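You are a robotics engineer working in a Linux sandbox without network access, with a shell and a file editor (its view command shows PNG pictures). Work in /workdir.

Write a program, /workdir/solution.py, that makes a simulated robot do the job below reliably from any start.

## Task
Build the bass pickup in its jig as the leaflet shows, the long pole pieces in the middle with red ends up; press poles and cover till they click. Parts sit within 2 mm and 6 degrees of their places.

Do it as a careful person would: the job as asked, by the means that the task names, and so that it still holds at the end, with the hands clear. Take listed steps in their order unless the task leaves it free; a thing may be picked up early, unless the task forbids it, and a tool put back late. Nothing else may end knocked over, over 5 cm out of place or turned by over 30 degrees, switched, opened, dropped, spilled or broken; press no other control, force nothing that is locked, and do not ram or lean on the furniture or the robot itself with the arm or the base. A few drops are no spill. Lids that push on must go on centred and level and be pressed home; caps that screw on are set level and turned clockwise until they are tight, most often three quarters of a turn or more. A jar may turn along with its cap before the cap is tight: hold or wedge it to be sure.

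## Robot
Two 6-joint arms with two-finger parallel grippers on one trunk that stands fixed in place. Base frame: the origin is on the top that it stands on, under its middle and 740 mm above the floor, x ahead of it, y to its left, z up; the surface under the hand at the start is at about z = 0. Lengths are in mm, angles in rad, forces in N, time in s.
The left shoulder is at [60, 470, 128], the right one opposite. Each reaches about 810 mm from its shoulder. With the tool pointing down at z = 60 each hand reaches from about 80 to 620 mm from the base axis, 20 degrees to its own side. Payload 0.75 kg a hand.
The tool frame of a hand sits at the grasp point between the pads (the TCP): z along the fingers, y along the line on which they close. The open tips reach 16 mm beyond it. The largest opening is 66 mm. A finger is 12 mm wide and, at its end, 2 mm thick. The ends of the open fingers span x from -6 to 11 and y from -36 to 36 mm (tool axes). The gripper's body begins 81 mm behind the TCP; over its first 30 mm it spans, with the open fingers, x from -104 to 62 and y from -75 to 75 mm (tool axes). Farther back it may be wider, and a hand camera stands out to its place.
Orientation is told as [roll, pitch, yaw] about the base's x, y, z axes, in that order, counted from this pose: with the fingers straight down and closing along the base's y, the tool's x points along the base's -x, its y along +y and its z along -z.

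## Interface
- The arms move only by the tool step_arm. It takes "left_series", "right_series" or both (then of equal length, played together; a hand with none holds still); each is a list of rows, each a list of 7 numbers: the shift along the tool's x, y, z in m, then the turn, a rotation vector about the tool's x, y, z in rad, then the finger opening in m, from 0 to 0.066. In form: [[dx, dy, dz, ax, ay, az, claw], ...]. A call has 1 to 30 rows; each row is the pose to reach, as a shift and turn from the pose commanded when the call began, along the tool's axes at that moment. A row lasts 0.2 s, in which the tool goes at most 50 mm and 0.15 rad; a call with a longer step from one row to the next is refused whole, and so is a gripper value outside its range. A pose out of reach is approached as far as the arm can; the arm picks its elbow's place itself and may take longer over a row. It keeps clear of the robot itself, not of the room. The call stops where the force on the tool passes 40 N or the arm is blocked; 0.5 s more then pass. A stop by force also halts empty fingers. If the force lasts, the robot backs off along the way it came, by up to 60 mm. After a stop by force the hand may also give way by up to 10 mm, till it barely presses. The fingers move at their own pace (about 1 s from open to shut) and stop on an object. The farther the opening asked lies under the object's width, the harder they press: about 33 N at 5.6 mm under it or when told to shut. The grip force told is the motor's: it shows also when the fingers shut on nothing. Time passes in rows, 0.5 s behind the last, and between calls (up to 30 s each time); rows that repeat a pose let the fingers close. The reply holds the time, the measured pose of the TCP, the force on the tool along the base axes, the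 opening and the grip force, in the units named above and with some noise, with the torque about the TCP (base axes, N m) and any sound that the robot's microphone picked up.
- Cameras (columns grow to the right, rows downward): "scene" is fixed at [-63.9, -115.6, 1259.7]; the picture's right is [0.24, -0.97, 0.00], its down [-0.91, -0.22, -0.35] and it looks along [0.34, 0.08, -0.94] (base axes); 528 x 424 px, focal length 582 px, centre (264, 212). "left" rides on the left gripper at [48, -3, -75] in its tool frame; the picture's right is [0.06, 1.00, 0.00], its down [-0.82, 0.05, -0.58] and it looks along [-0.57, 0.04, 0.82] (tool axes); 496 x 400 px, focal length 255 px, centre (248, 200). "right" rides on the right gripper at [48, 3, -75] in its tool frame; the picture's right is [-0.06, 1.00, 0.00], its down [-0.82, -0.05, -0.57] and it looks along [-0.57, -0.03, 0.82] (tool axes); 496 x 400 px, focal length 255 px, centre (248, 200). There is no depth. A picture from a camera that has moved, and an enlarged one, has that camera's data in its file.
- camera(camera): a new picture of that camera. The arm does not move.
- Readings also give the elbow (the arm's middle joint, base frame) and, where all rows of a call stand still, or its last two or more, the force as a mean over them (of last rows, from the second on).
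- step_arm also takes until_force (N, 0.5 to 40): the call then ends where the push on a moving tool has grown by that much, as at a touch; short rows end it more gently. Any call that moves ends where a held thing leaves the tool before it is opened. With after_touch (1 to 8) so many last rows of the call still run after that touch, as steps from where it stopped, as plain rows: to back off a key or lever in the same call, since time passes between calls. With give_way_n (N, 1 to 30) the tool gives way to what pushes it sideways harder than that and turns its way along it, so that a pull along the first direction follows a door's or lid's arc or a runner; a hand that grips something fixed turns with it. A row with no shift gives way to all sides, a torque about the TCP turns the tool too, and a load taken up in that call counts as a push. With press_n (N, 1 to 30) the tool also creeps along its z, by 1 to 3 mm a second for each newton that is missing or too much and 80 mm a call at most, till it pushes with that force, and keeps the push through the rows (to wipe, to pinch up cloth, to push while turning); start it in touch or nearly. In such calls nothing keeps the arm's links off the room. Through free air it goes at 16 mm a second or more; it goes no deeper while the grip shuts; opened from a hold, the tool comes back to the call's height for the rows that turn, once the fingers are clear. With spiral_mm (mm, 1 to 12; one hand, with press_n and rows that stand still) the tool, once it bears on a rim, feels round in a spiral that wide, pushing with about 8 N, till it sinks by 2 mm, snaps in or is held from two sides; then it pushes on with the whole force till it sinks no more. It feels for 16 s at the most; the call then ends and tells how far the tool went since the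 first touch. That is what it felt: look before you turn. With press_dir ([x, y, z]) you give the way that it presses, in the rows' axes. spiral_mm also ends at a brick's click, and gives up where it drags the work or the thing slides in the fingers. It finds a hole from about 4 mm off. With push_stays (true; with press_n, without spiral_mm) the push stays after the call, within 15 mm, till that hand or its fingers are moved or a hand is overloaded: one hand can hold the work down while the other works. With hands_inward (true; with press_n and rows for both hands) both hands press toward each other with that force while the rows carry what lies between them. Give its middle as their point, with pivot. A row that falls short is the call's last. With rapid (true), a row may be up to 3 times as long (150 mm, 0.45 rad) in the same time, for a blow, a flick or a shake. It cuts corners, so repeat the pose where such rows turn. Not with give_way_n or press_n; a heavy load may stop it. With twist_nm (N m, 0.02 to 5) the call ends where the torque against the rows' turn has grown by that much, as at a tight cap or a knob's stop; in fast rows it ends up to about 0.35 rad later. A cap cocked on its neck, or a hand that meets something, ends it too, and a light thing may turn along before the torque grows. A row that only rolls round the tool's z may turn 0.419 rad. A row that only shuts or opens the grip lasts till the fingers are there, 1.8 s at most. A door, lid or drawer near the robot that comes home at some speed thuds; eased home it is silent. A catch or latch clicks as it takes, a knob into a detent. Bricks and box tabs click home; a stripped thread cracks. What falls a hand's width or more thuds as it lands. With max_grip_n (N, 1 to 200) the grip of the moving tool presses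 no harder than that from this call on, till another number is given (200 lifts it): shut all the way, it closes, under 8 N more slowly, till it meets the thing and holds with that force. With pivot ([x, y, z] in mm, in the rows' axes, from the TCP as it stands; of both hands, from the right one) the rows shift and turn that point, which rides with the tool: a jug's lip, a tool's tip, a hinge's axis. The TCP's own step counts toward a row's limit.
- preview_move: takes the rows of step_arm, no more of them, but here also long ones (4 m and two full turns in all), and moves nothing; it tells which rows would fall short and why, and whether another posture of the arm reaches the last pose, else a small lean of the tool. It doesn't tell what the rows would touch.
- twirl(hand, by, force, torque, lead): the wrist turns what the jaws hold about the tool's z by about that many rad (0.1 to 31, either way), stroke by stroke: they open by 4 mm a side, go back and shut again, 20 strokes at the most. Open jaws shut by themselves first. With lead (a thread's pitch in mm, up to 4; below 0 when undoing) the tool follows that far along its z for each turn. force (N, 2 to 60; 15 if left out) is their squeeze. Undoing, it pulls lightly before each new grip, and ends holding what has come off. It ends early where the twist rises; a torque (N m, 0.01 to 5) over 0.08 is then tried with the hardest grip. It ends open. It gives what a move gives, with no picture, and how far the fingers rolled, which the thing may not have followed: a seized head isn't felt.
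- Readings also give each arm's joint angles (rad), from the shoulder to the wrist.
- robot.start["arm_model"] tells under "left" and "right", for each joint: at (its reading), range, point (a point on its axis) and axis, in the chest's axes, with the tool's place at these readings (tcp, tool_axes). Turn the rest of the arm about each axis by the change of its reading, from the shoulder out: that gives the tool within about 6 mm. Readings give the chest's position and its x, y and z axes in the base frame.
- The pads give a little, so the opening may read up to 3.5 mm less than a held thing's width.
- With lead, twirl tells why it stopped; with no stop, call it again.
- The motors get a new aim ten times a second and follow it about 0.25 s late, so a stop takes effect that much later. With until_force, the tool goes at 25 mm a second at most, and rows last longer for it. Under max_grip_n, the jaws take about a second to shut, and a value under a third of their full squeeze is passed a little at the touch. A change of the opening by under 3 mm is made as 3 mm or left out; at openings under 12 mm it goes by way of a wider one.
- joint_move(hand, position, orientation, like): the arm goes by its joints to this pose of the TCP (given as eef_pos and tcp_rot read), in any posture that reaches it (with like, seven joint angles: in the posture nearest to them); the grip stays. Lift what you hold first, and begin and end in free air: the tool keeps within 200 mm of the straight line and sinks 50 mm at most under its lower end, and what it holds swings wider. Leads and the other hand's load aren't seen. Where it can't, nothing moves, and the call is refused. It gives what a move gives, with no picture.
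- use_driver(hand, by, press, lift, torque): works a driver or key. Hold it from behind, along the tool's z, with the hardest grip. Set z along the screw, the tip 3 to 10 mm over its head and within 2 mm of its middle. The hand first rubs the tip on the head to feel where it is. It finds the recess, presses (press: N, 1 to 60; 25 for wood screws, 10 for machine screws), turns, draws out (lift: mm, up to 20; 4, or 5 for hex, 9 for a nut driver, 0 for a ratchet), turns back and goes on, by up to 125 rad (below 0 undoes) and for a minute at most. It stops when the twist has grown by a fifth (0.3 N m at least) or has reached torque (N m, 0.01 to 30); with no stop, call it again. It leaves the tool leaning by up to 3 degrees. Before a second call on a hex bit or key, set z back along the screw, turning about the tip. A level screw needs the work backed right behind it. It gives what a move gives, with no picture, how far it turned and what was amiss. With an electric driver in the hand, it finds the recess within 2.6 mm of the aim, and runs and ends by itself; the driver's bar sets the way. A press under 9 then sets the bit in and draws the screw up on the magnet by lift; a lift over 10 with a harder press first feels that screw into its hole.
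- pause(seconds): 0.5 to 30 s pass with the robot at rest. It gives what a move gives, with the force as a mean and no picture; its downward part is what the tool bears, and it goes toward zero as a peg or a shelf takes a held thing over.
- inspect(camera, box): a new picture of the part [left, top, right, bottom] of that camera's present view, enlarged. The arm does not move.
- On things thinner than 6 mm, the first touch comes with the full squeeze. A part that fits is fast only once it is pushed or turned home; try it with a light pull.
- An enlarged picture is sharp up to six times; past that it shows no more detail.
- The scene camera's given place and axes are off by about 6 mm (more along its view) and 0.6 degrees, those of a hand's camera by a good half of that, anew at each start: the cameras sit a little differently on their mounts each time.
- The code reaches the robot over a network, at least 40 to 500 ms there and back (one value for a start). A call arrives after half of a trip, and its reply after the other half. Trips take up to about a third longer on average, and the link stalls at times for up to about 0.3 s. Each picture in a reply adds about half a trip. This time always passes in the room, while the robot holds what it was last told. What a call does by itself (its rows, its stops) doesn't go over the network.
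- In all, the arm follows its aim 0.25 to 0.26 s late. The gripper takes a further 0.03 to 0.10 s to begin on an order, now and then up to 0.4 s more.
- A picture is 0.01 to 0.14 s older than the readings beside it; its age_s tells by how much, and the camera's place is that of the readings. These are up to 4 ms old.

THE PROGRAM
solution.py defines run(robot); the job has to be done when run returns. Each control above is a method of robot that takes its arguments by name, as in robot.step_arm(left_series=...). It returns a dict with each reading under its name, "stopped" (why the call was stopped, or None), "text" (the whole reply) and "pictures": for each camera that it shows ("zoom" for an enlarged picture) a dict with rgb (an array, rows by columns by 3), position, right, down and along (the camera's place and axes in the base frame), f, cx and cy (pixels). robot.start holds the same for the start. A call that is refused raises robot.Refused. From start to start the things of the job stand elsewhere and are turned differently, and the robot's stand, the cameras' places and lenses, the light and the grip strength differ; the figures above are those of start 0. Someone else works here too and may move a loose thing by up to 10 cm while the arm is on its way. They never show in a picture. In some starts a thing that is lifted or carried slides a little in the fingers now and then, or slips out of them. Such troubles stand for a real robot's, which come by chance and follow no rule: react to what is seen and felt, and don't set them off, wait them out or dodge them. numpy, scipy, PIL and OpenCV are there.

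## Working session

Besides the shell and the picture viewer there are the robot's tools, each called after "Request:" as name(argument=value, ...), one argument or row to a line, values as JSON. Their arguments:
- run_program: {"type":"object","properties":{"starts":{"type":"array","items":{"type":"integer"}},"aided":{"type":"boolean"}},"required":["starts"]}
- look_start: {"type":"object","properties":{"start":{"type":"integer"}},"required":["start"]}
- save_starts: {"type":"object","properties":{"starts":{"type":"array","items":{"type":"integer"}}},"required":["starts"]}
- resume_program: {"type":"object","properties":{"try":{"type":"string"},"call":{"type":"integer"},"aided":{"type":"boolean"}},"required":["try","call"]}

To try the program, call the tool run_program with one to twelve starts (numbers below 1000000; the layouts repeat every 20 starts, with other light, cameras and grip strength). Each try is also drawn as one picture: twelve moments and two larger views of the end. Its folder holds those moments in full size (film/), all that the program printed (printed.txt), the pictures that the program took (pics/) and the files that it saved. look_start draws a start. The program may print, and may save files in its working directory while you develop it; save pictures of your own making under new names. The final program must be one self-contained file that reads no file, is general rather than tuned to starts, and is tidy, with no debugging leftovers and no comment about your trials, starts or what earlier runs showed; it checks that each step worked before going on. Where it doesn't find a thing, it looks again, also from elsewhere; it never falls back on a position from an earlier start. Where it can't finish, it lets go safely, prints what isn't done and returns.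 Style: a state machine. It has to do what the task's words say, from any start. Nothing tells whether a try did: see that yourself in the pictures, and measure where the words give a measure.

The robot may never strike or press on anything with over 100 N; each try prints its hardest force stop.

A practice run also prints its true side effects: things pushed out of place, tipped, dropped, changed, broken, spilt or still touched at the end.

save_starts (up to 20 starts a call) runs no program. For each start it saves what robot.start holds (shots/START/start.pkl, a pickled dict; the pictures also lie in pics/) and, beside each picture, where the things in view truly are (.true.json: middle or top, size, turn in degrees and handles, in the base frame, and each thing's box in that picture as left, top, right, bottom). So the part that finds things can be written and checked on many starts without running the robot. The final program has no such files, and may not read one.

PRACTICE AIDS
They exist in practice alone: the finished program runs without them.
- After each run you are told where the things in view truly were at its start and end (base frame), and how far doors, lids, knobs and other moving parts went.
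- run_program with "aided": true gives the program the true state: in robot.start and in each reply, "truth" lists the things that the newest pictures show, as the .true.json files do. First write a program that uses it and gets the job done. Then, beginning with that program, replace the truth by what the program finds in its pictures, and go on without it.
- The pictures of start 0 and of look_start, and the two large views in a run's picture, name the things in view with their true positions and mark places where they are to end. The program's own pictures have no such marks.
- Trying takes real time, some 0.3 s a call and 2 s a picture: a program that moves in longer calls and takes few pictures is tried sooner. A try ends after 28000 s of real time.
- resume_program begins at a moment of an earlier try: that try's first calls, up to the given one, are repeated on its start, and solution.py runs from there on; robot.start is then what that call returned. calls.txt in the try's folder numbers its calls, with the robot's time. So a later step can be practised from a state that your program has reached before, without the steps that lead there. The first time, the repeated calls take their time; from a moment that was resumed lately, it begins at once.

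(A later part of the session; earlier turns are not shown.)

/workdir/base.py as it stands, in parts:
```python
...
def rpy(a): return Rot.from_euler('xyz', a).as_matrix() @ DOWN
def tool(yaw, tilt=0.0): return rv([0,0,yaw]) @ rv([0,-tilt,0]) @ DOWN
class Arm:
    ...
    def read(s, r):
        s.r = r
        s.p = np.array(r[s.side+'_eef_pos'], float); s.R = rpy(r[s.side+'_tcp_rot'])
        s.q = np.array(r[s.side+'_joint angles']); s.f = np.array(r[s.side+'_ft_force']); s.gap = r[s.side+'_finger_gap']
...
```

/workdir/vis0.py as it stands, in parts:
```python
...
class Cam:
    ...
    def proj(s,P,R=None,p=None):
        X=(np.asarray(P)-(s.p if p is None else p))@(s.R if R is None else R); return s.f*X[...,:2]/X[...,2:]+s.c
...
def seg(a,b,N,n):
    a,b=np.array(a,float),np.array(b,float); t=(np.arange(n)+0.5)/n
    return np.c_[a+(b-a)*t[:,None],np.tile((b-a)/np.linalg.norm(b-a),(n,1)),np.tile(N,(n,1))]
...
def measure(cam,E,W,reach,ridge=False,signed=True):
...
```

```bash
cd /workdir; cat > an6.py <<'EOF'
from vis0 import *
from base import rpy
np.set_printoptions(precision=2,suppress=True,linewidth=160)
g=pickle.load(open('tmp/finger.pkl','rb'))[:15]
def model(g,gap):
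    A,B,C,D,E=[np.array(g[3*i:3*i+3]) for i in range(5)]; o=[]
    for s in(1,-1):
        m=np.array([1,s,1]); sh=np.array([0,s*gap/2,0]); f=lambda X:X*m+sh
        o+=[seg(f(E),f(A+(E-A)*.08),[0,0,1],20),seg(f(B+(C-B)*.08),f(C+(B-C)*.08),[0,-s,0],12),seg(f(C+(D-C)*.08),f(D),[0,-s,0],20)]
    return np.vstack(o)
def calib(c,gap):
    E=model(g,gap); L=np.log(cv2.GaussianBlur(c.rgb.astype(np.float32).mean(2),(0,0),1)+10)
    G=np.stack(np.meshgrid(np.arange(-12,12.1,.4),np.arange(-12,12.1,.4),np.arange(-13,13.1,1)),-1).reshape(-1,3)@c.R.T
    E2=E[::3]
    sm=lambda q:cv2.remap(L,q[...,0].astype(np.float32),q[...,1].astype(np.float32),1,borderMode=cv2.BORDER_REPLICATE)
    sc=np.concatenate([np.clip(sm(c.proj((E2[:,:3]+.6*E2[:,6:])[None]-D[:,None]))-sm(c.proj((E2[:,:3]-.6*E2[:,6:])[None]-D[:,None])),-.4,.4).mean(1) for D in np.array_split(G,10)])
    d=G[sc.argmax()]; p0=c.p.copy(); c.p=c.p+d
    for reach in(2,1,1):
        uv,n,s=measure(c,E,[.3,.3,.4],reach); ok=s>2
        r=least_squares(lambda d:np.sum((c.proj(E[ok,:3],None,c.p+d)-uv[ok])*n[ok],1),np.zeros(3),loss='cauchy',f_scale=.3); c.p=c.p+r.x
    return c.p-p0,ok.mean()
if __name__=='__main__':
  O=[]
  for s in range(20):
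    d=pickle.load(open(f'shots/{s}/start.pkl','rb'))
    for side in('right','left'):
        c=Cam(d['pictures'][side]); R=rpy(d[side+'_tcp_rot']); c.p=R.T@(c.p-d[side+'_eef_pos']); c.R=R.T@c.R
        o,q=calib(c,d[side+'_finger_gap']); O.append(np.r_[o,q])
  O=np.array(O); print(O[:4]); k=O[:,3]>.6; print(k.sum(),O[k].mean(0),O[k].std(0))
EOF
python3 an6.py
```

```text
[[ -3.74   1.82   1.19   0.98]
 [ -2.68   4.58   0.35   0.88]
 [ -5.34  -1.2   -2.16   1.  ]
 [-10.02   1.31   5.2    0.96]]
39 [-2.67  0.32 -0.01  0.98] [2.95 2.24 3.08 0.04]
```

```bash
cd /workdir; mkdir -p src; python3 -c "
import pickle;print(pickle.load(open('tmp/finger.pkl','rb'))[:15].round(2))"
cat > src/a_math.py <<'EOF'
"""Builds the bass pickup in its jig: long poles, short poles, coils, cover.

The arms' readings are off by millimetres and degrees, so every step is aimed
with the hand cameras: known edges (baseplate, mat grid, parts, fingertips) are
fitted to enlarged pictures.  Lengths are in mm, in the robot's base frame.
"""
import cv2
import numpy as np
from scipy.spatial.transform import Rotation

UP = np.array([0.0, 0.0, 1.0])
DOWN_POSE = np.diag([-1.0, 1.0, -1.0])

# The kit.  Heights are over the table; the plate's frame has y along its length.
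MAT_Z, JIG_Z, FLOOR_Z, PLATE_Z = 12.0, 26.0, 28.0, 32.5
GRID = 20.0
HOLE_R, POLE_R = 4.97, 4.75
ROWS, PITCHES = (-12.5, 12.5), (-28.5, -9.5, 9.5, 28.5)
HOLES = [(x, y) for x in ROWS for y in PITCHES]
POLE_LENGTH = {"long": 26.0, "short": 22.0}

# Colour directions in which an edge is sought.
LIGHT = np.array([0.33, 0.34, 0.33])
YELLOW = np.array([0.5, 0.5, -1.0])
RED = np.array([1.0, -0.7, -0.3])

# Outline of a fingertip in the tool's axes, y counted from its inner face.
FINGER = np.array([[10.0, 7.69, 3.0], [7.35, 1.59, 16.67], [7.55, -0.03, 16.05],
                   [-2.35, -0.1, 15.95], [-9.69, 1.94, -4.0]])
TIP = np.array([2.6, 0.0, 16.0])


def turn(vector):
    return Rotation.from_rotvec(np.array(vector, float)).as_matrix()


def turn_of(matrix):
    return Rotation.from_matrix(matrix).as_rotvec()


def orthonormal(matrix):
    u, _, v = np.linalg.svd(np.array(matrix, float))
    return u @ v


def unit(vector):
    vector = np.asarray(vector, float)
    return vector / np.maximum(np.linalg.norm(vector, axis=-1, keepdims=True), 1e-12)


def wrap(angle, period=2 * np.pi):
    return (angle + period / 2) % period - period / 2


def heading(vector):
    return float(np.arctan2(vector[1], vector[0]))


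def tool_axes(yaw, lean=0.0):
    """Fingers down, the camera looking toward yaw, the tips leaning that way too."""
    return turn(yaw * UP) @ turn([0, -lean, 0]) @ DOWN_POSE


class Pose:
    """A rigid placement: axes R and origin p."""

    def __init__(self, R=None, p=(0, 0, 0)):
        self.R = np.eye(3) if R is None else np.array(R, float)
        self.p = np.array(p, float)

    def __call__(self, points):
        return np.asarray(points, float) @ self.R.T + self.p

    def __matmul__(self, other):
        return Pose(self.R @ other.R, self(other.p))

    def inverse(self):
        return Pose(self.R.T, -self.R.T @ self.p)

    def shifted(self, shift):
        return Pose(self.R, self.p + shift)

    @property
    def yaw(self):
        return heading(self.R[:, 0])

    @property
    def tilt(self):
        return float(np.arccos(np.clip(self.R[2, 2], -1, 1)))


def level(yaw, p):
    return Pose(turn(yaw * UP), p)
EOF
cat > src/b_vision.py <<'EOF'
class View:
    """A picture with the best known pose of its camera."""

    def __init__(self, picture, pose=None):
        self.rgb = np.asarray(picture["rgb"])[..., :3].astype(np.float32)
        self.soft = cv2.GaussianBlur(self.rgb, (0, 0), 1.0)
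        self.f = float(picture["f"])
        self.centre = np.array([picture["cx"], picture["cy"]], float) - 0.5
        self.size = np.array(self.rgb.shape[1::-1])
        self.pose = pose or given_pose(picture)
        self.hidden = np.zeros(self.rgb.shape[:2], np.uint8)

    def project(self, points):
        x = (np.asarray(points, float) - self.pose.p) @ self.pose.R
        return self.f * x[..., :2] / np.maximum(x[..., 2:], 1.0) + self.centre

    def rays(self, pixels):
        pixels = np.asarray(pixels, float)
        x = np.concatenate([(pixels - self.centre) / self.f, np.ones_like(pixels[..., :1])], -1)
        return unit(x @ self.pose.R.T)

    def on_plane(self, pixels, z):
        rays = self.rays(pixels)
        return self.pose.p + rays * (z - self.pose.p[2]) / np.minimum(rays[..., 2:], -1e-3)

    def scale(self, point):
        """Pixels to the mm at that point."""
        return self.f / max(float((point - self.pose.p) @ self.pose.R[:, 2]), 1.0)

    def sample(self, image, pixels, how=cv2.INTER_LINEAR):
        flat = np.clip(np.asarray(pixels, np.float32).reshape(-1, 2), -1e4, 1e4)
        count, width = len(flat), 512
        flat = np.vstack([flat, np.zeros((-count % width or width, 2), np.float32)])
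        out = cv2.remap(image, flat.reshape(-1, width, 2), None, how,
                        borderMode=cv2.BORDER_REPLICATE)
        out = out.reshape(len(flat), -1)[:count]
        return out.reshape(np.shape(pixels)[:-1] + image.shape[2:])

    def sees(self, pixels, margin=3):
        inside = np.all((pixels > margin) & (pixels < self.size - 1 - margin), -1)
        return inside & (self.sample(self.hidden, pixels, cv2.INTER_NEAREST) == 0)

    def hide(self, points, grow=3):
        """Marks the outline of a convex thing as hiding what lies behind it."""
        hull = cv2.convexHull(np.clip(self.project(points), -5e3, 5e3).astype(np.int32))
        cv2.fillConvexPoly(self.hidden, hull, 1)
        if grow:
            cv2.polylines(self.hidden, [hull], True, 1, 2 * int(grow))

    def from_above(self, centre, half, res):
        """The level plane through centre as a map; also where it is seen, and its places."""
        x = centre[0] + np.arange(-half[0], half[0], 1 / res)
        y = centre[1] + np.arange(-half[1], half[1], 1 / res)
        places = np.stack(np.broadcast_arrays(x[None], y[:, None], centre[2]), -1)
        pixels = self.project(places)
        blur = 0.4 * self.scale(np.asarray(centre, float)) / res
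        image = cv2.GaussianBlur(self.rgb, (0, 0), float(np.clip(blur, 0.5, 4)))
        return self.sample(image, pixels), self.sees(pixels, 1), places


def given_pose(picture):
    axes = np.array([picture["right"], picture["down"], picture["along"]], float).T
    return Pose(orthonormal(axes), picture["position"])


def tint(rgb, direction):
    """How far the colour lies that way, whatever the brightness."""
    return np.log(rgb + 10.0) @ direction


def blueness(rgb):
    return np.log(rgb[..., 2] + 10.0) - np.log(rgb[..., 0] + 10.0)


# An edge is an array of samples: place, direction along it, direction across it.

def line(a, b, across, step=2.0):
    a, b = np.array(a, float), np.array(b, float)
    n = max(2, int(np.linalg.norm(b - a) / step))
    places = a + (b - a) * ((np.arange(n) + 0.5) / n)[:, None]
    return np.hstack([places, np.tile(unit(b - a), (n, 1)), np.tile(across, (n, 1))])


def circle(centre, radius, n=24):
    a = np.arange(n) * 2 * np.pi / n
    out = np.stack([np.cos(a), np.sin(a), 0 * a], 1)
    return np.hstack([np.array(centre, float) + radius * out, np.cross(UP, out), out])


def rectangle(a, b, z, corner=1.5, step=2.0):
    sides = [line([s * a, corner - b, z], [s * a, b - corner, z], [s, 0, 0], step) for s in (1, -1)]
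    ends = [line([corner - a, s * b, z], [a - corner, s * b, z], [0, s, 0], step) for s in (1, -1)]
    return np.vstack(sides + ends)


def facing(edge, eye):
    """Cosine between each sample's outward direction and the level way to the eye."""
    return np.sum(unit((eye - edge[:, :3]) * [1, 1, 0]) * edge[:, 6:], 1)


def placed(edge, pose):
    return np.hstack([pose(edge[:, :3]), edge[:, 3:6] @ pose.R.T, edge[:, 6:] @ pose.R.T])


def profiles(view, edge, reach):
    """Colours across each sample of an edge, reach pixels to either side."""
    pixels = view.project(edge[:, :3])
    along = unit(view.project(edge[:, :3] + 0.1 * edge[:, 3:6]) - pixels)
    across = np.stack([-along[:, 1], along[:, 0]], 1)
    outward = view.project(edge[:, :3] + 0.1 * edge[:, 6:]) - pixels
    across *= np.where(np.sum(across * outward, 1) < 0, -1, 1)[:, None]
    row = pixels[:, None] + np.arange(-reach, reach + 1.0)[None, :, None] * across[:, None]
    colours = sum(view.sample(view.soft, row + k * along[:, None]) for k in (-2, 0, 2)) / 3
    return pixels, across, colours


def find_edge(view, edge, colour, reach):
    """Seeks each sample's edge nearby; gives its pixel, normal and strength (0: none).

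    colour is the way the colour changes outward, "any" or "grid" (a light line on blue).
    """
    pixels, across, colours = profiles(view, edge, reach + 4)
    light = colours @ LIGHT
    if isinstance(colour, str) and colour == "grid":
        score = light[:, 3:-3] - np.maximum(light[:, :-6], light[:, 6:])
        score = score * (blueness(colours).min(1) > 0.1)[:, None]
    else:
        change = (colours[:, 4:-2] - colours[:, 2:-4]) / 2
        score = np.linalg.norm(change, axis=2) / 1.7 if isinstance(colour, str) else change @ colour
    steps = np.arange(-reach - 1, reach + 2.0)
    relative = score / (light[:, 3:-3] + 25)
    peak = (score[:, 1:-1] >= score[:, :-2]) & (score[:, 1:-1] >= score[:, 2:])
    near = 1 - 0.5 * (steps[1:-1] / (reach + 1)) ** 2
    k = np.argmax(relative[:, 1:-1] * peak * near, 1) + 1
    i = np.arange(len(k))
    a, b, c = score[i, k - 1], score[i, k], score[i, k + 1]
    offset = steps[k] + np.clip(0.5 * (a - c) / np.minimum(a - 2 * b + c, -1e-6), -0.5, 0.5)
    found = pixels + offset[:, None] * across
    good = peak[i, k - 1] & (relative[i, k] > 0.012) & (b > 0.9) & view.sees(found)
    return found, across, np.where(good, relative[i, k], 0.0)


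def fit(views, model, pose, loose, reach, pivot=None):
    """Moves a model's pose till its edges lie on those of the views.

    model(eye) lists (edge, colour) in its own frame as seen from eye.  loose is the
    doubt in the pose: three turns and three shifts, in the model's axes, about pivot.
    reach is how far edges are sought at first, in mm.  Gives the pose and, for each
    edge, how many of its samples were met and how many were in sight.
    """
    pivot = np.zeros(3) if pivot is None else np.asarray(pivot, float)
    prior = np.diag(1 / np.asarray(loose, float) ** 2)
    start, x = pose, np.zeros(6)
    models = [model(pose.inverse()(view.pose.p)) for view in views]
    scales = [view.scale(pose(pivot)) for view in views]
    rounds = 2 + max(0, int(np.ceil(np.log(max(reach * max(scales), 2) / 2) / np.log(1.6))))
    for k in range(rounds):
        marks = []
        for view, edges, scale in zip(views, models, scales):
            pixels = int(max(2, round(reach * scale / 1.6 ** k)))
            for number, (edge, colour) in enumerate(edges):
                edge = edge[view.sees(view.project(pose(edge[:, :3])))]
                if len(edge):
                    found = find_edge(view, placed(edge, pose), colour, pixels)
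                    marks.append((view, number, edge[:, :3], *found, pixels))
        for _ in range(4):
            H, g = prior.copy(), -prior @ x
            for view, _, points, found, across, strength, pixels in marks:
                miss = np.sum((found - view.project(pose(points))) * across, 1)
                cam = (pose(points) - view.pose.p) @ view.pose.R
                depth = np.maximum(cam[:, 2:], 1.0)
                slope = np.hstack([across, -np.sum(across * cam[:, :2], 1)[:, None] / depth])
                slope = view.f / depth * slope @ view.pose.R.T @ start.R
                J = np.hstack([np.cross((points - pivot) @ turn(x[:3]).T, slope), slope])
                spread = max(0.5, pixels / 4)
                w = np.minimum(strength / 0.04, 1) / (1 + (miss / spread) ** 2) / (2 * spread) ** 2
                H += J.T @ (J * w[:, None])
                g += J.T @ (w * miss)
            x += np.linalg.solve(H, g)
            pose = start @ Pose(turn(x[:3]), pivot + x[3:] - turn(x[:3]) @ pivot)
    tally = np.zeros((len(models[0]), 2), int)
    for view, number, points, found, across, strength, _ in marks:
        miss = np.sum((found - view.project(pose(points))) * across, 1)
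        tally[number] += [np.sum((strength > 0) & (np.abs(miss) < 1.2)), len(points)]
    return pose, tally


def share(tally):
    met, sought = np.reshape(tally, (-1, 2)).sum(0)
    return met / max(sought, 1)


def match(image, seen, paint, half, res, count=1, step=6):
    """Best matches of a painted pattern in a map: (score, row, column, yaw) each."""
    image = np.where(seen, image, np.median(image[seen])).astype(np.float32)
    n = int(np.hypot(*half) * res) + 1
    image = cv2.copyMakeBorder(image, n, n, n, n, cv2.BORDER_REPLICATE)
    y, x = np.mgrid[-n:n + 1, -n:n + 1] / res
    best, yaws = np.full(seen.shape, -1.0), np.zeros(seen.shape)
    for yaw in np.radians(np.arange(0, 180, step)):
        u, v = x * np.cos(yaw) + y * np.sin(yaw), y * np.cos(yaw) - x * np.sin(yaw)
        inside = ((np.abs(u) < half[0]) & (np.abs(v) < half[1])).astype(np.float32)
        pattern = cv2.GaussianBlur(paint(u, v).astype(np.float32), (0, 0), 1.2 * res)
        pattern = (pattern - pattern[inside > 0].mean()) * inside
        total, squares, product = (cv2.matchTemplate(a, b, cv2.TM_CCORR) for a, b in (
            (image, inside), (image * image, inside), (image, pattern)))
        spread = np.maximum(squares - total ** 2 / inside.sum(), 0) + 0.03 ** 2 * inside.sum()
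        score = product / np.sqrt(spread * np.sum(pattern ** 2))
        yaws[score > best] = yaw
        best = np.maximum(best, score)
    best[~seen] = -1
    found = []
    for _ in range(count):
        row, column = np.unravel_index(np.argmax(best), best.shape)
        found.append((float(best[row, column]), row, column, yaws[row, column]))
        cv2.circle(best, (int(column), int(row)), int(min(half) * res * 1.2), -1, -1)
    return found


def spots(u, v, places, radius):
    return np.any([np.hypot(u - x, v - y) < radius for x, y in places], 0)


def box(u, v, a, b):
    return (np.abs(u) < a) & (np.abs(v) < b)
EOF
cat > src/c_parts.py <<'EOF'
def finger_edges(gap):
    outer, corner, near, far, root = FINGER
    edges = []
    for s in (1, -1):
        side = lambda point: (point + [0, gap / 2, 0]) * [1, s, 1]
        edges += [line(side(outer), side(corner + 0.08 * (outer - corner)), UP, 0.7),
                  line(side(near + 0.08 * (far - near)), side(far + 0.08 * (near - far)),
                       [0, -s, 0], 0.7),
                  line(side(far + 0.08 * (root - far)), side(root), [0, -s, 0], 1.0)]
    return np.vstack(edges)


def finger_bodies(gap):
    """Points whose hull covers each finger as its own camera sees it."""
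    outer, corner, near, far, root = FINGER
    points = np.vstack([FINGER, corner + 3 * (outer - corner), far + 3.2 * (root - far),
                        [[14, 60, -24], [-20, 60, -45], [14, 38, -6]]])
    return [(points + [0, gap / 2, 0]) * [1, s, 1] for s in (1, -1)]


def camera_shift(view, gap):
    """How far the hand camera sits from its given place; the view is in tool axes."""
    edge = finger_edges(gap)
    light = np.log(view.soft @ LIGHT + 10).astype(np.float32)
    steps = np.meshgrid(np.arange(-12, 12.1, 0.6), np.arange(-12, 12.1, 0.6), np.arange(-14, 14.1, 1.4))
    shifts = np.stack(steps, -1).reshape(-1, 1, 3) @ view.pose.R.T
    outer, inner = (view.sample(light, view.project(edge[::4, :3] + s * edge[::4, 6:] + shifts))
                    for s in (0.7, -0.7))
    shift = shifts[np.argmax(np.clip(outer - inner, -0.3, 0.3).mean(1)), 0]
    pose, tally = fit([view], lambda eye: [(edge, LIGHT)], Pose(p=shift),
                      [1e-4] * 3 + [5] * 3, 1.0, TIP)
    return -pose.p, share(tally)


def paint_plate(u, v):
    brass = (box(u, v, 28, 48) & ~box(u, v, 25, 45)) | (box(u, v, 12, 58) & ~box(u, v, 25, 45))
    return 1.0 * (brass | spots(u, v, HOLES, 4.6)) - 0.8 * ~box(u, v, 44, 74)


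def plate_edges(eye, empty=HOLES):
    top, foot = rectangle(24.92, 44.9, PLATE_Z), rectangle(24.92, 44.9, FLOOR_Z)
    near = facing(top, eye) > 0
    sides = np.vstack([top[~near], foot[near]])
    rims = [np.zeros((0, 9))]
    for x, y in empty:
        rim, floor = circle([x, y, PLATE_Z], HOLE_R), circle([x, y, FLOOR_Z], HOLE_R)
        rims += [rim[facing(rim, eye) > 0.35], floor[facing(floor, eye) < -0.6]]
    return [(sides, YELLOW), (np.vstack(rims), -YELLOW)]


def grid_edges(phase, around, half=130.0):
    """The mat's lines near a point of the plate's frame."""
    edges = []
    for axis in (0, 1):
        first = np.ceil((around[axis] - half - phase[axis]) / GRID) * GRID + phase[axis]
        for at in np.arange(first, around[axis] + half, GRID):
            ends = np.full((2, 3), MAT_Z)
            ends[:, axis], ends[:, 1 - axis] = at, around[1 - axis] + np.array([-half, half])
            edge = line(*ends, np.eye(3)[axis], 4.0)
            edges.append(edge[np.abs(wrap(edge[:, 1 - axis] - phase[1 - axis], GRID)) > 2])
    return np.vstack(edges)


def on_mat(view, edge, pose):
    """The samples of an edge that show in blue surroundings."""
    pixels = view.project(pose(edge[:, :3]))
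    blue = cv2.erode((blueness(view.soft) > 0.12).astype(np.uint8), np.ones((7, 7), np.uint8))
    return edge[view.sees(pixels) & (view.sample(blue, pixels, cv2.INTER_NEAREST) > 0)]


def grid_phase(view, board, around, half=70.0):
    """Where the mat's lines lie in the board's axes as this view tells, and how clearly."""
    steps = np.arange(-half, half, 0.5)
    points = np.stack(np.broadcast_arrays(around[0] + steps[None], around[1] + steps[:, None], MAT_Z), -1)
    pixels = view.project(board(points))
    colours = view.sample(view.soft, pixels)
    blue = ((blueness(colours) > 0.12) & view.sees(pixels)).astype(np.uint8)
    blue = cv2.erode(blue, np.ones((13, 13), np.uint8))
    light = np.log(colours @ LIGHT + 10).astype(np.float32)
    ridges = np.clip(light - cv2.medianBlur(light, 5) + cv2.medianBlur(light, 5)
                     - cv2.blur(light, (11, 11)), 0, 0.1) * blue
    phase, clear = [], []
    for axis in (0, 1):
        folded = ridges.sum(axis).reshape(-1, int(2 * GRID)).sum(0)
        folded = folded / (blue.sum(axis).reshape(-1, int(2 * GRID)).sum(0) + 50)
        folded = sum(np.roll(folded, k) for k in range(-2, 3))
        phase.append((around[axis] - half + 0.5 * np.argmax(folded)) % GRID)
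        clear.append(folded.max() / (np.median(folded) + 1e-3))
    return np.array(phase), min(clear)


def find_plate(view, around, half=(200, 260)):
    """The empty baseplate's pose near a place, or None."""
    res = 0.7
    image, seen, places = view.from_above([around[0], around[1], PLATE_Z - 2], half, res)
    if seen.sum() < 5000:
        return None
    for score, row, column, yaw in match(tint(image, YELLOW), seen, paint_plate, (50, 80), res, 2):
        if score > 0.4:
            pose = level(wrap(yaw, np.pi), places[row, column] * [1, 1, 0])
            pose, tally = fit([view], plate_edges, pose, [0.07] * 3 + [8, 8, 15], 4.0, [0, 0, PLATE_Z])
            if share(tally[1]) > 0.55 and tally[1, 0] > 60:
                return pose
    return None
EOF
cat > src/d_hand.py <<'EOF'
class Chain:
    """An arm's kinematics, from the model that the robot gives."""

    def __init__(self, start, side):
        model = start["arm_model"][side]
        chest = Pose(orthonormal(np.array(start["chest axes"]).T), start["chest position"])
        self.used = [i for i, axis in enumerate(model["axis"]) if np.linalg.norm(axis) > 0.5]
        self.home = np.array(model["at"])[self.used]
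        self.range = np.array(model["range"])[self.used]
        self.points = chest(np.array(model["point"])[self.used])
        self.axes = unit(np.array(model["axis"])[self.used]) @ chest.R.T
        self.tool = chest @ Pose(orthonormal(np.array(model["tool_axes"]).T), model["tcp"])

    def forward(self, q):
        pose, axes, points = Pose(), [], []
        turns = Rotation.from_rotvec(self.axes * (q - self.home)[:, None]).as_matrix()
        for axis, point, R in zip(self.axes, self.points, turns):
            axes.append(pose.R @ axis)
            points.append(pose(point))
            pose = pose @ Pose(R, point - R @ point)
        pose = pose @ self.tool
        return pose, np.vstack([np.cross(axes, pose.p - np.array(points)).T, np.transpose(axes)])

    def inverse(self, goal, q):
        """Joint angles for a pose, sought from q on, and whether they meet it."""
        q, weights = np.array(q, float), np.array([1, 1, 1, 200, 200, 200.0])
        for _ in range(60):
            pose, J = self.forward(q)
            miss = np.r_[goal.p - pose.p, turn_of(goal.R @ pose.R.T)] * weights
            if np.linalg.norm(miss) < 1e-3:
                return q, True
            J = J * weights[:, None]
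            step = np.linalg.solve(J.T @ J + 4 * np.eye(6), J.T @ miss)
            q += step * min(1, 0.35 / np.abs(step).max())
        return q, False
EOF
cat > lib.py <<'EOF'
import glob,pickle
for _f in sorted(glob.glob('/workdir/src/[a-y]_*.py')): exec(compile(open(_f).read(),_f,'exec'))
np.set_printoptions(precision=2,suppress=True,linewidth=170)
EOF
cat > an7.py <<'EOF'
from lib import *
import time
for s in (0,1):
    st=pickle.load(open(f'shots/{s}/start.pkl','rb')); log=pickle.load(open(f'runs/007_start{s}/log.pkl','rb'))
    board=level(0,[345,-50,0])
    for side in('right','left'):
        K=Chain(st,side); mount=K.tool.inverse()@given_pose(st['pictures'][side])
        f=[b for a,b in zip(log,log[1:]) if a[0]=='finger' and b[1]==side][0]
        t=time.time(); sh,q=camera_shift(View(f[2],mount),f[7]); print(side,mount.p,sh,q,round(time.time()-t,2)); true_mount=mount.shifted(sh); off=np.zeros(6); first=True
        for a,b in zip(log,log[1:]):
            if a[0] not in('wander','load') or b[1]!=side: continue
            t=time.time()
            rd=given_pose(b[2])@mount.inverse(); q,_=K.inverse(rd,b[6][K.used]); tool=K.forward(q+off)[0]
            v=View(b[2],tool@true_mount)
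            for B in finger_bodies(b[7]): v.hide(tool(B))
            P=board
            if first: P=find_plate(v,board.p); first=False
            around=P.inverse()(v.on_plane([248,110],12)); G=on_mat(v,grid_edges((14,14),around),P)
            P,tal=fit([v],lambda e:plate_edges(e)+[(G,'grid')],P,[.03]*3+[4]*3,3.0,around)
            tr=board@P.inverse()@tool; off=K.inverse(tr,q+off)[0]-q
            print(rd.p.round(),'dp',tr.p-rd.p,'dR',np.degrees(turn_of(tr.R@rd.R.T)),'pred',(tr.p-tool.p).round(1),'dq',np.degrees(off),round(share(tal),2))
EOF
python3 an7.py
```

```text
[  4.75   1.59  16.67   4.95  -0.03  16.05  -4.95  -0.1   15.95 -12.29
   1.94  -4.     7.4    7.69   3.  ]
right [ 47.44   2.7  -74.62] [-0.88  1.78  0.72] 1.0 0.18
[345. -63. 184.] dp [-1.3   5.71 -3.97] dR [-0.67 -2.24 -0.86] pred [-1.3  5.7 -4. ] dq [ 1.38  0.33  0.23 -2.23 -1.24  2.1 ] 0.91
[345. -51. 108.] dp [-1.07  4.99 -3.98] dR [-0.23 -2.03 -0.57] pred [ 1.  -0.3  0. ] dq [ 1.13  0.21  0.42 -1.86 -1.55  2.01] 0.79
[345. -52. 108.] dp [-0.96  4.97 -4.21] dR [-0.72 -2.18 -0.55] pred [ 0.1 -0.  -0.2] dq [ 1.27  0.49  0.   -2.24 -1.06  2.17] 0.91
[345. -51. 109.] dp [-0.83  4.85 -4.04] dR [-0.8  -2.36 -0.51] pred [ 0.1 -0.1  0.2] dq [ 1.33  0.45  0.04 -2.44 -1.09  2.21] 0.94
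[346. -51. 108.] dp [-0.87  5.35 -3.96] dR [-0.58 -2.87 -0.52] pred [-0.   0.5  0.1] dq [ 1.48  0.19  0.5  -2.76 -1.72  2.46] 0.85
[344. -50. 105.] dp [-1.31  3.86 -3.85] dR [-0.98 -1.97 -0.58] pred [ 1.2 -0.2  1. ] dq [ 1.4   0.24  0.19 -2.92 -1.43  2.71] 0.87
[ 298. -150.  107.] dp [-0.75  3.92 -3.22] dR [-0.25 -1.98 -0.23] pred [-2.9  0.4 -0.9] dq [ 1.29  0.11  0.52 -1.89 -1.57  2.21] 0.59
[ 299. -151.  108.] dp [-0.62  4.09 -3.16] dR [-0.77 -2.45 -0.23] pred [0.1 0.1 0. ] dq [ 1.64  0.24  0.35 -2.64 -1.35  2.82] 0.83
[ 418. -151.  109.] dp [-0.57  3.67 -2.5 ] dR [-0.92 -2.   -0.41] pred [ 0.4 -2.   1.1] dq [ 1.21 -0.07  0.63 -2.09 -1.39  2.09] 0.97
[ 420. -250.  107.] dp [ 0.36  3.03 -1.48] dR [-1.57 -2.26 -0.32] pred [0.  0.4 1. ] dq [ 1.52 -0.22  0.67 -2.7  -1.46  2.73] 0.78
[ 259. -251.  109.] dp [-0.15  3.48 -2.38] dR [-0.7  -2.1  -0.17] pred [-1.6  2.7 -0.5] dq [ 1.85  0.13  0.39 -2.29 -1.33  3.  ] 0.78
[439.  -4. 102.] dp [-4.88  4.7  -4.11] dR [-0.23 -2.89 -1.41] pred [ 2.4 -5.  -1.4] dq [ 1.67 -1.49  3.79 -3.23 -3.98  3.25] 0.51
left [ 48.34  -3.32 -74.21] [ 0.17  4.54 -0.06] 0.9120879120879121 0.1
[343.  60. 181.] dp [-0.81  2.7  -0.04] dR [-1.77  1.57 -3.46] pred [-0.8  2.7 -0. ] dq [-1.01 -1.15  1.94  2.27 -1.27 -4.34] 0.97
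[346. -49. 105.] dp [1.12 2.9  1.22] dR [-1.31  0.1  -2.68] pred [-0.9 -1.3 -0.9] dq [-0.9  -0.91  1.69  2.37 -1.19 -4.45] 0.92
[346. -49.  96.] dp [1.89 3.75 0.12] dR [-0.46 -0.12 -2.26] pred [ 0.5 -1.   0. ] dq [-0.89 -0.71  1.35  2.34 -1.09 -4.36] 0.88
[345.  22.  97.] dp [1.17 2.59 1.15] dR [-1.41 -0.09 -2.33] pred [ 0.3 -0.1  0.3] dq [-0.94 -0.68  1.23  2.41 -0.98 -4.53] 0.87
[379. 122. 105.] dp [0.86 2.27 1.14] dR [-1.57 -0.47 -2.09] pred [ 0.5 -0.2  0.1] dq [-1.01 -0.54  1.01  2.53 -0.77 -4.65] 0.63
[380. 124. 106.] dp [-0.65  2.31 -0.15] dR [-2.    1.41 -2.88] pred [0.8 1.2 0.4] dq [-1.16 -0.69  1.17  2.49 -0.87 -4.65] 0.78
[424. 165. 106.] dp [-1.63  1.06 -0.15] dR [-1.83  0.97 -2.89] pred [-0.8 -1.2 -0. ] dq [-0.83 -0.62  1.06  2.1  -0.78 -4.21] 0.99
[425.  81. 103.] dp [0.3  1.56 2.18] dR [-1.97  0.3  -2.77] pred [0.3 0.6 0.7] dq [-0.82 -0.74  1.12  1.86 -0.78 -4.01] 0.69
[268.  50. 107.] dp [1.07 2.68 0.8 ] dR [-1.08  0.07 -2.15] pred [ 0.2 -0.6 -0.2] dq [-0.99 -0.59  0.98  2.47 -0.68 -4.57] 0.76
[272. -64.  29.] dp [2.08 3.53 1.  ] dR [-0.83 -0.   -2.03] pred [-1.3  0.5 -0.6] dq [-0.82 -0.76  1.41  2.23 -1.03 -4.25] 0.79
[272. -64.  29.] dp [2.17 3.53 0.91] dR [-0.83 -0.05 -2.02] pred [ 0.1 -0.  -0. ] dq [-0.81 -0.76  1.43  2.17 -1.09 -4.21] 0.79
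right [ 48.03   2.7  -74.69] [-2.66 -1.07 -2.48] 1.0 0.11
[345. -61. 185.] dp [  2.52 -10.14   2.47] dR [-0.5   2.51  1.36] pred [  2.5 -10.1   2.5] dq [-1.6   0.02 -0.46  1.69  2.36 -2.76] 0.95
[346. -51. 108.] dp [ 1.67 -8.56  2.69] dR [-0.85  2.49  1.02] pred [-1.4  1.2  0.3] dq [-1.31  0.24 -0.88  1.52  2.8  -2.5 ] 0.91
[345. -51. 107.] dp [ 2.26 -9.57  2.6 ] dR [-0.52  2.42  0.99] pred [ 0.6 -1.  -0.1] dq [-1.49 -0.11 -0.28  1.65  2.25 -2.68] 0.94
[345. -51. 107.] dp [ 3.12 -9.52  2.49] dR [-0.48  2.63  1.01] pred [ 0.8  0.  -0.1] dq [-1.64  0.09 -0.59  1.84  2.46 -2.86] 0.97
[345. -51. 108.] dp [ 3.99 -9.    2.38] dR [-0.51  2.92  1.02] pred [ 0.9  0.5 -0.2] dq [-1.77  0.47 -1.2   2.04  2.89 -3.  ] 0.86
[343. -51. 102.] dp [ 2.9 -8.2  1.2] dR [-0.1   2.21  1.18] pred [-2.  -1.3 -1.2] dq [-1.74  0.21 -0.54  2.23  2.67 -3.08] 0.95
[ 300. -151.  107.] dp [ 0.82 -7.93  1.47] dR [-0.78  2.46  0.71] pred [ 1.1 -0.1 -0. ] dq [-1.52  0.2  -0.55  1.51  2.49 -2.71] 0.93
[ 299. -151.  107.] dp [ 1.82 -9.47  1.35] dR [-0.27  2.45  0.68] pred [ 1.  -1.6 -0.1] dq [-1.93 -0.13 -0.05  1.83  1.95 -3.2 ] 0.91
[ 419. -150.  109.] dp [ 0.61 -7.36  1.66] dR [-0.01  2.66  0.95] pred [-0.9  4.3  0.1] dq [-1.42  0.49 -1.09  1.73  2.66 -2.67] 0.99
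[ 418. -249.  106.] dp [ 0.51 -5.77  0.71] dR [0.59 2.72 0.7 ] pred [ 1.3  0.1 -1.4] dq [-1.59  0.82 -1.29  1.91  2.58 -2.84] 0.83
[ 261. -250.  110.] dp [-0.01  0.51  0.68] dR [-0.21  2.41  0.72] pred [-0.3  3.3 -1.4] dq [-1.01  1.16 -1.38  1.74  2.05 -2.41] 0.41
[440.  -3.  97.] dp [ 2.84 -8.94  0.35] dR [-0.54  2.34  1.28] pred [ 1.  -4.   5.4] dq [-1.43  0.63 -1.46  2.    2.94 -2.62] 0.95
left [ 48.52  -3.47 -74.49] [-7.51  1.34  5.26] 0.8941176470588236 0.09
[343.  60. 181.] dp [-2.34  3.61  0.92] dR [-1.93  2.1  -2.04] pred [-2.3  3.6  0.9] dq [-1.15 -1.39  2.18  2.82 -1.08 -3.04] 0.92
[347. -50. 106.] dp [0.14 3.91 1.7 ] dR [-1.53  1.27 -1.37] pred [-1.  -1.3 -1.5] dq [-1.09 -1.07  1.9   3.1  -0.94 -3.32] 0.93
[346. -49.  95.] dp [0.84 5.02 0.1 ] dR [-0.93  1.03 -0.85] pred [ 0.1 -1.2  0.1] dq [-1.02 -0.94  1.71  3.01 -1.04 -3.13] 0.8
[344.  19.  99.] dp [0.43 3.79 1.85] dR [-1.71  1.07 -0.93] pred [0.9 0.2 0.7] dq [-1.2  -0.85  1.43  3.23 -0.68 -3.52] 0.71
[379. 122. 103.] dp [0.63 2.76 1.97] dR [-2.09  0.63 -0.71] pred [ 1.4 -0.5  0.2] dq [-1.34 -0.57  0.99  3.39 -0.38 -3.75] 0.56
[380. 123. 106.] dp [-1.61  3.1   0.63] dR [-2.33  1.99 -1.27] pred [0.7 1.3 0.6] dq [-1.42 -0.86  1.33  3.16 -0.68 -3.45] 0.68
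[425. 164. 106.] dp [-2.61  1.26  0.94] dR [-2.3   1.51 -1.27] pred [-0.7 -1.6  0.3] dq [-1.07 -0.77  1.13  2.81 -0.56 -2.99] 0.98
[426.  81. 106.] dp [-0.46  2.57  2.49] dR [-2.26  1.33 -1.48] pred [ 0.2  1.3 -0.6] dq [-1.15 -0.76  1.19  2.7  -0.41 -3.05] 0.69
[271.  50. 106.] dp [0.54 3.58 1.54] dR [-1.2   1.27 -0.72] pred [-0.2 -1.   0.9] dq [-1.24 -0.66  0.91  3.21 -0.14 -3.51] 0.68
[272. -64.  29.] dp [1.57 4.51 1.35] dR [-1.04  1.03 -0.51] pred [-2.   0.4 -1. ] dq [-0.96 -0.93  1.67  2.84 -0.97 -3.04] 0.83
[272. -64.  29.] dp [1.63 4.52 1.17] dR [-0.91  1.01 -0.51] pred [ 0.1 -0.  -0.2] dq [-0.94 -0.87  1.55  2.71 -0.81 -2.92] 0.85
```

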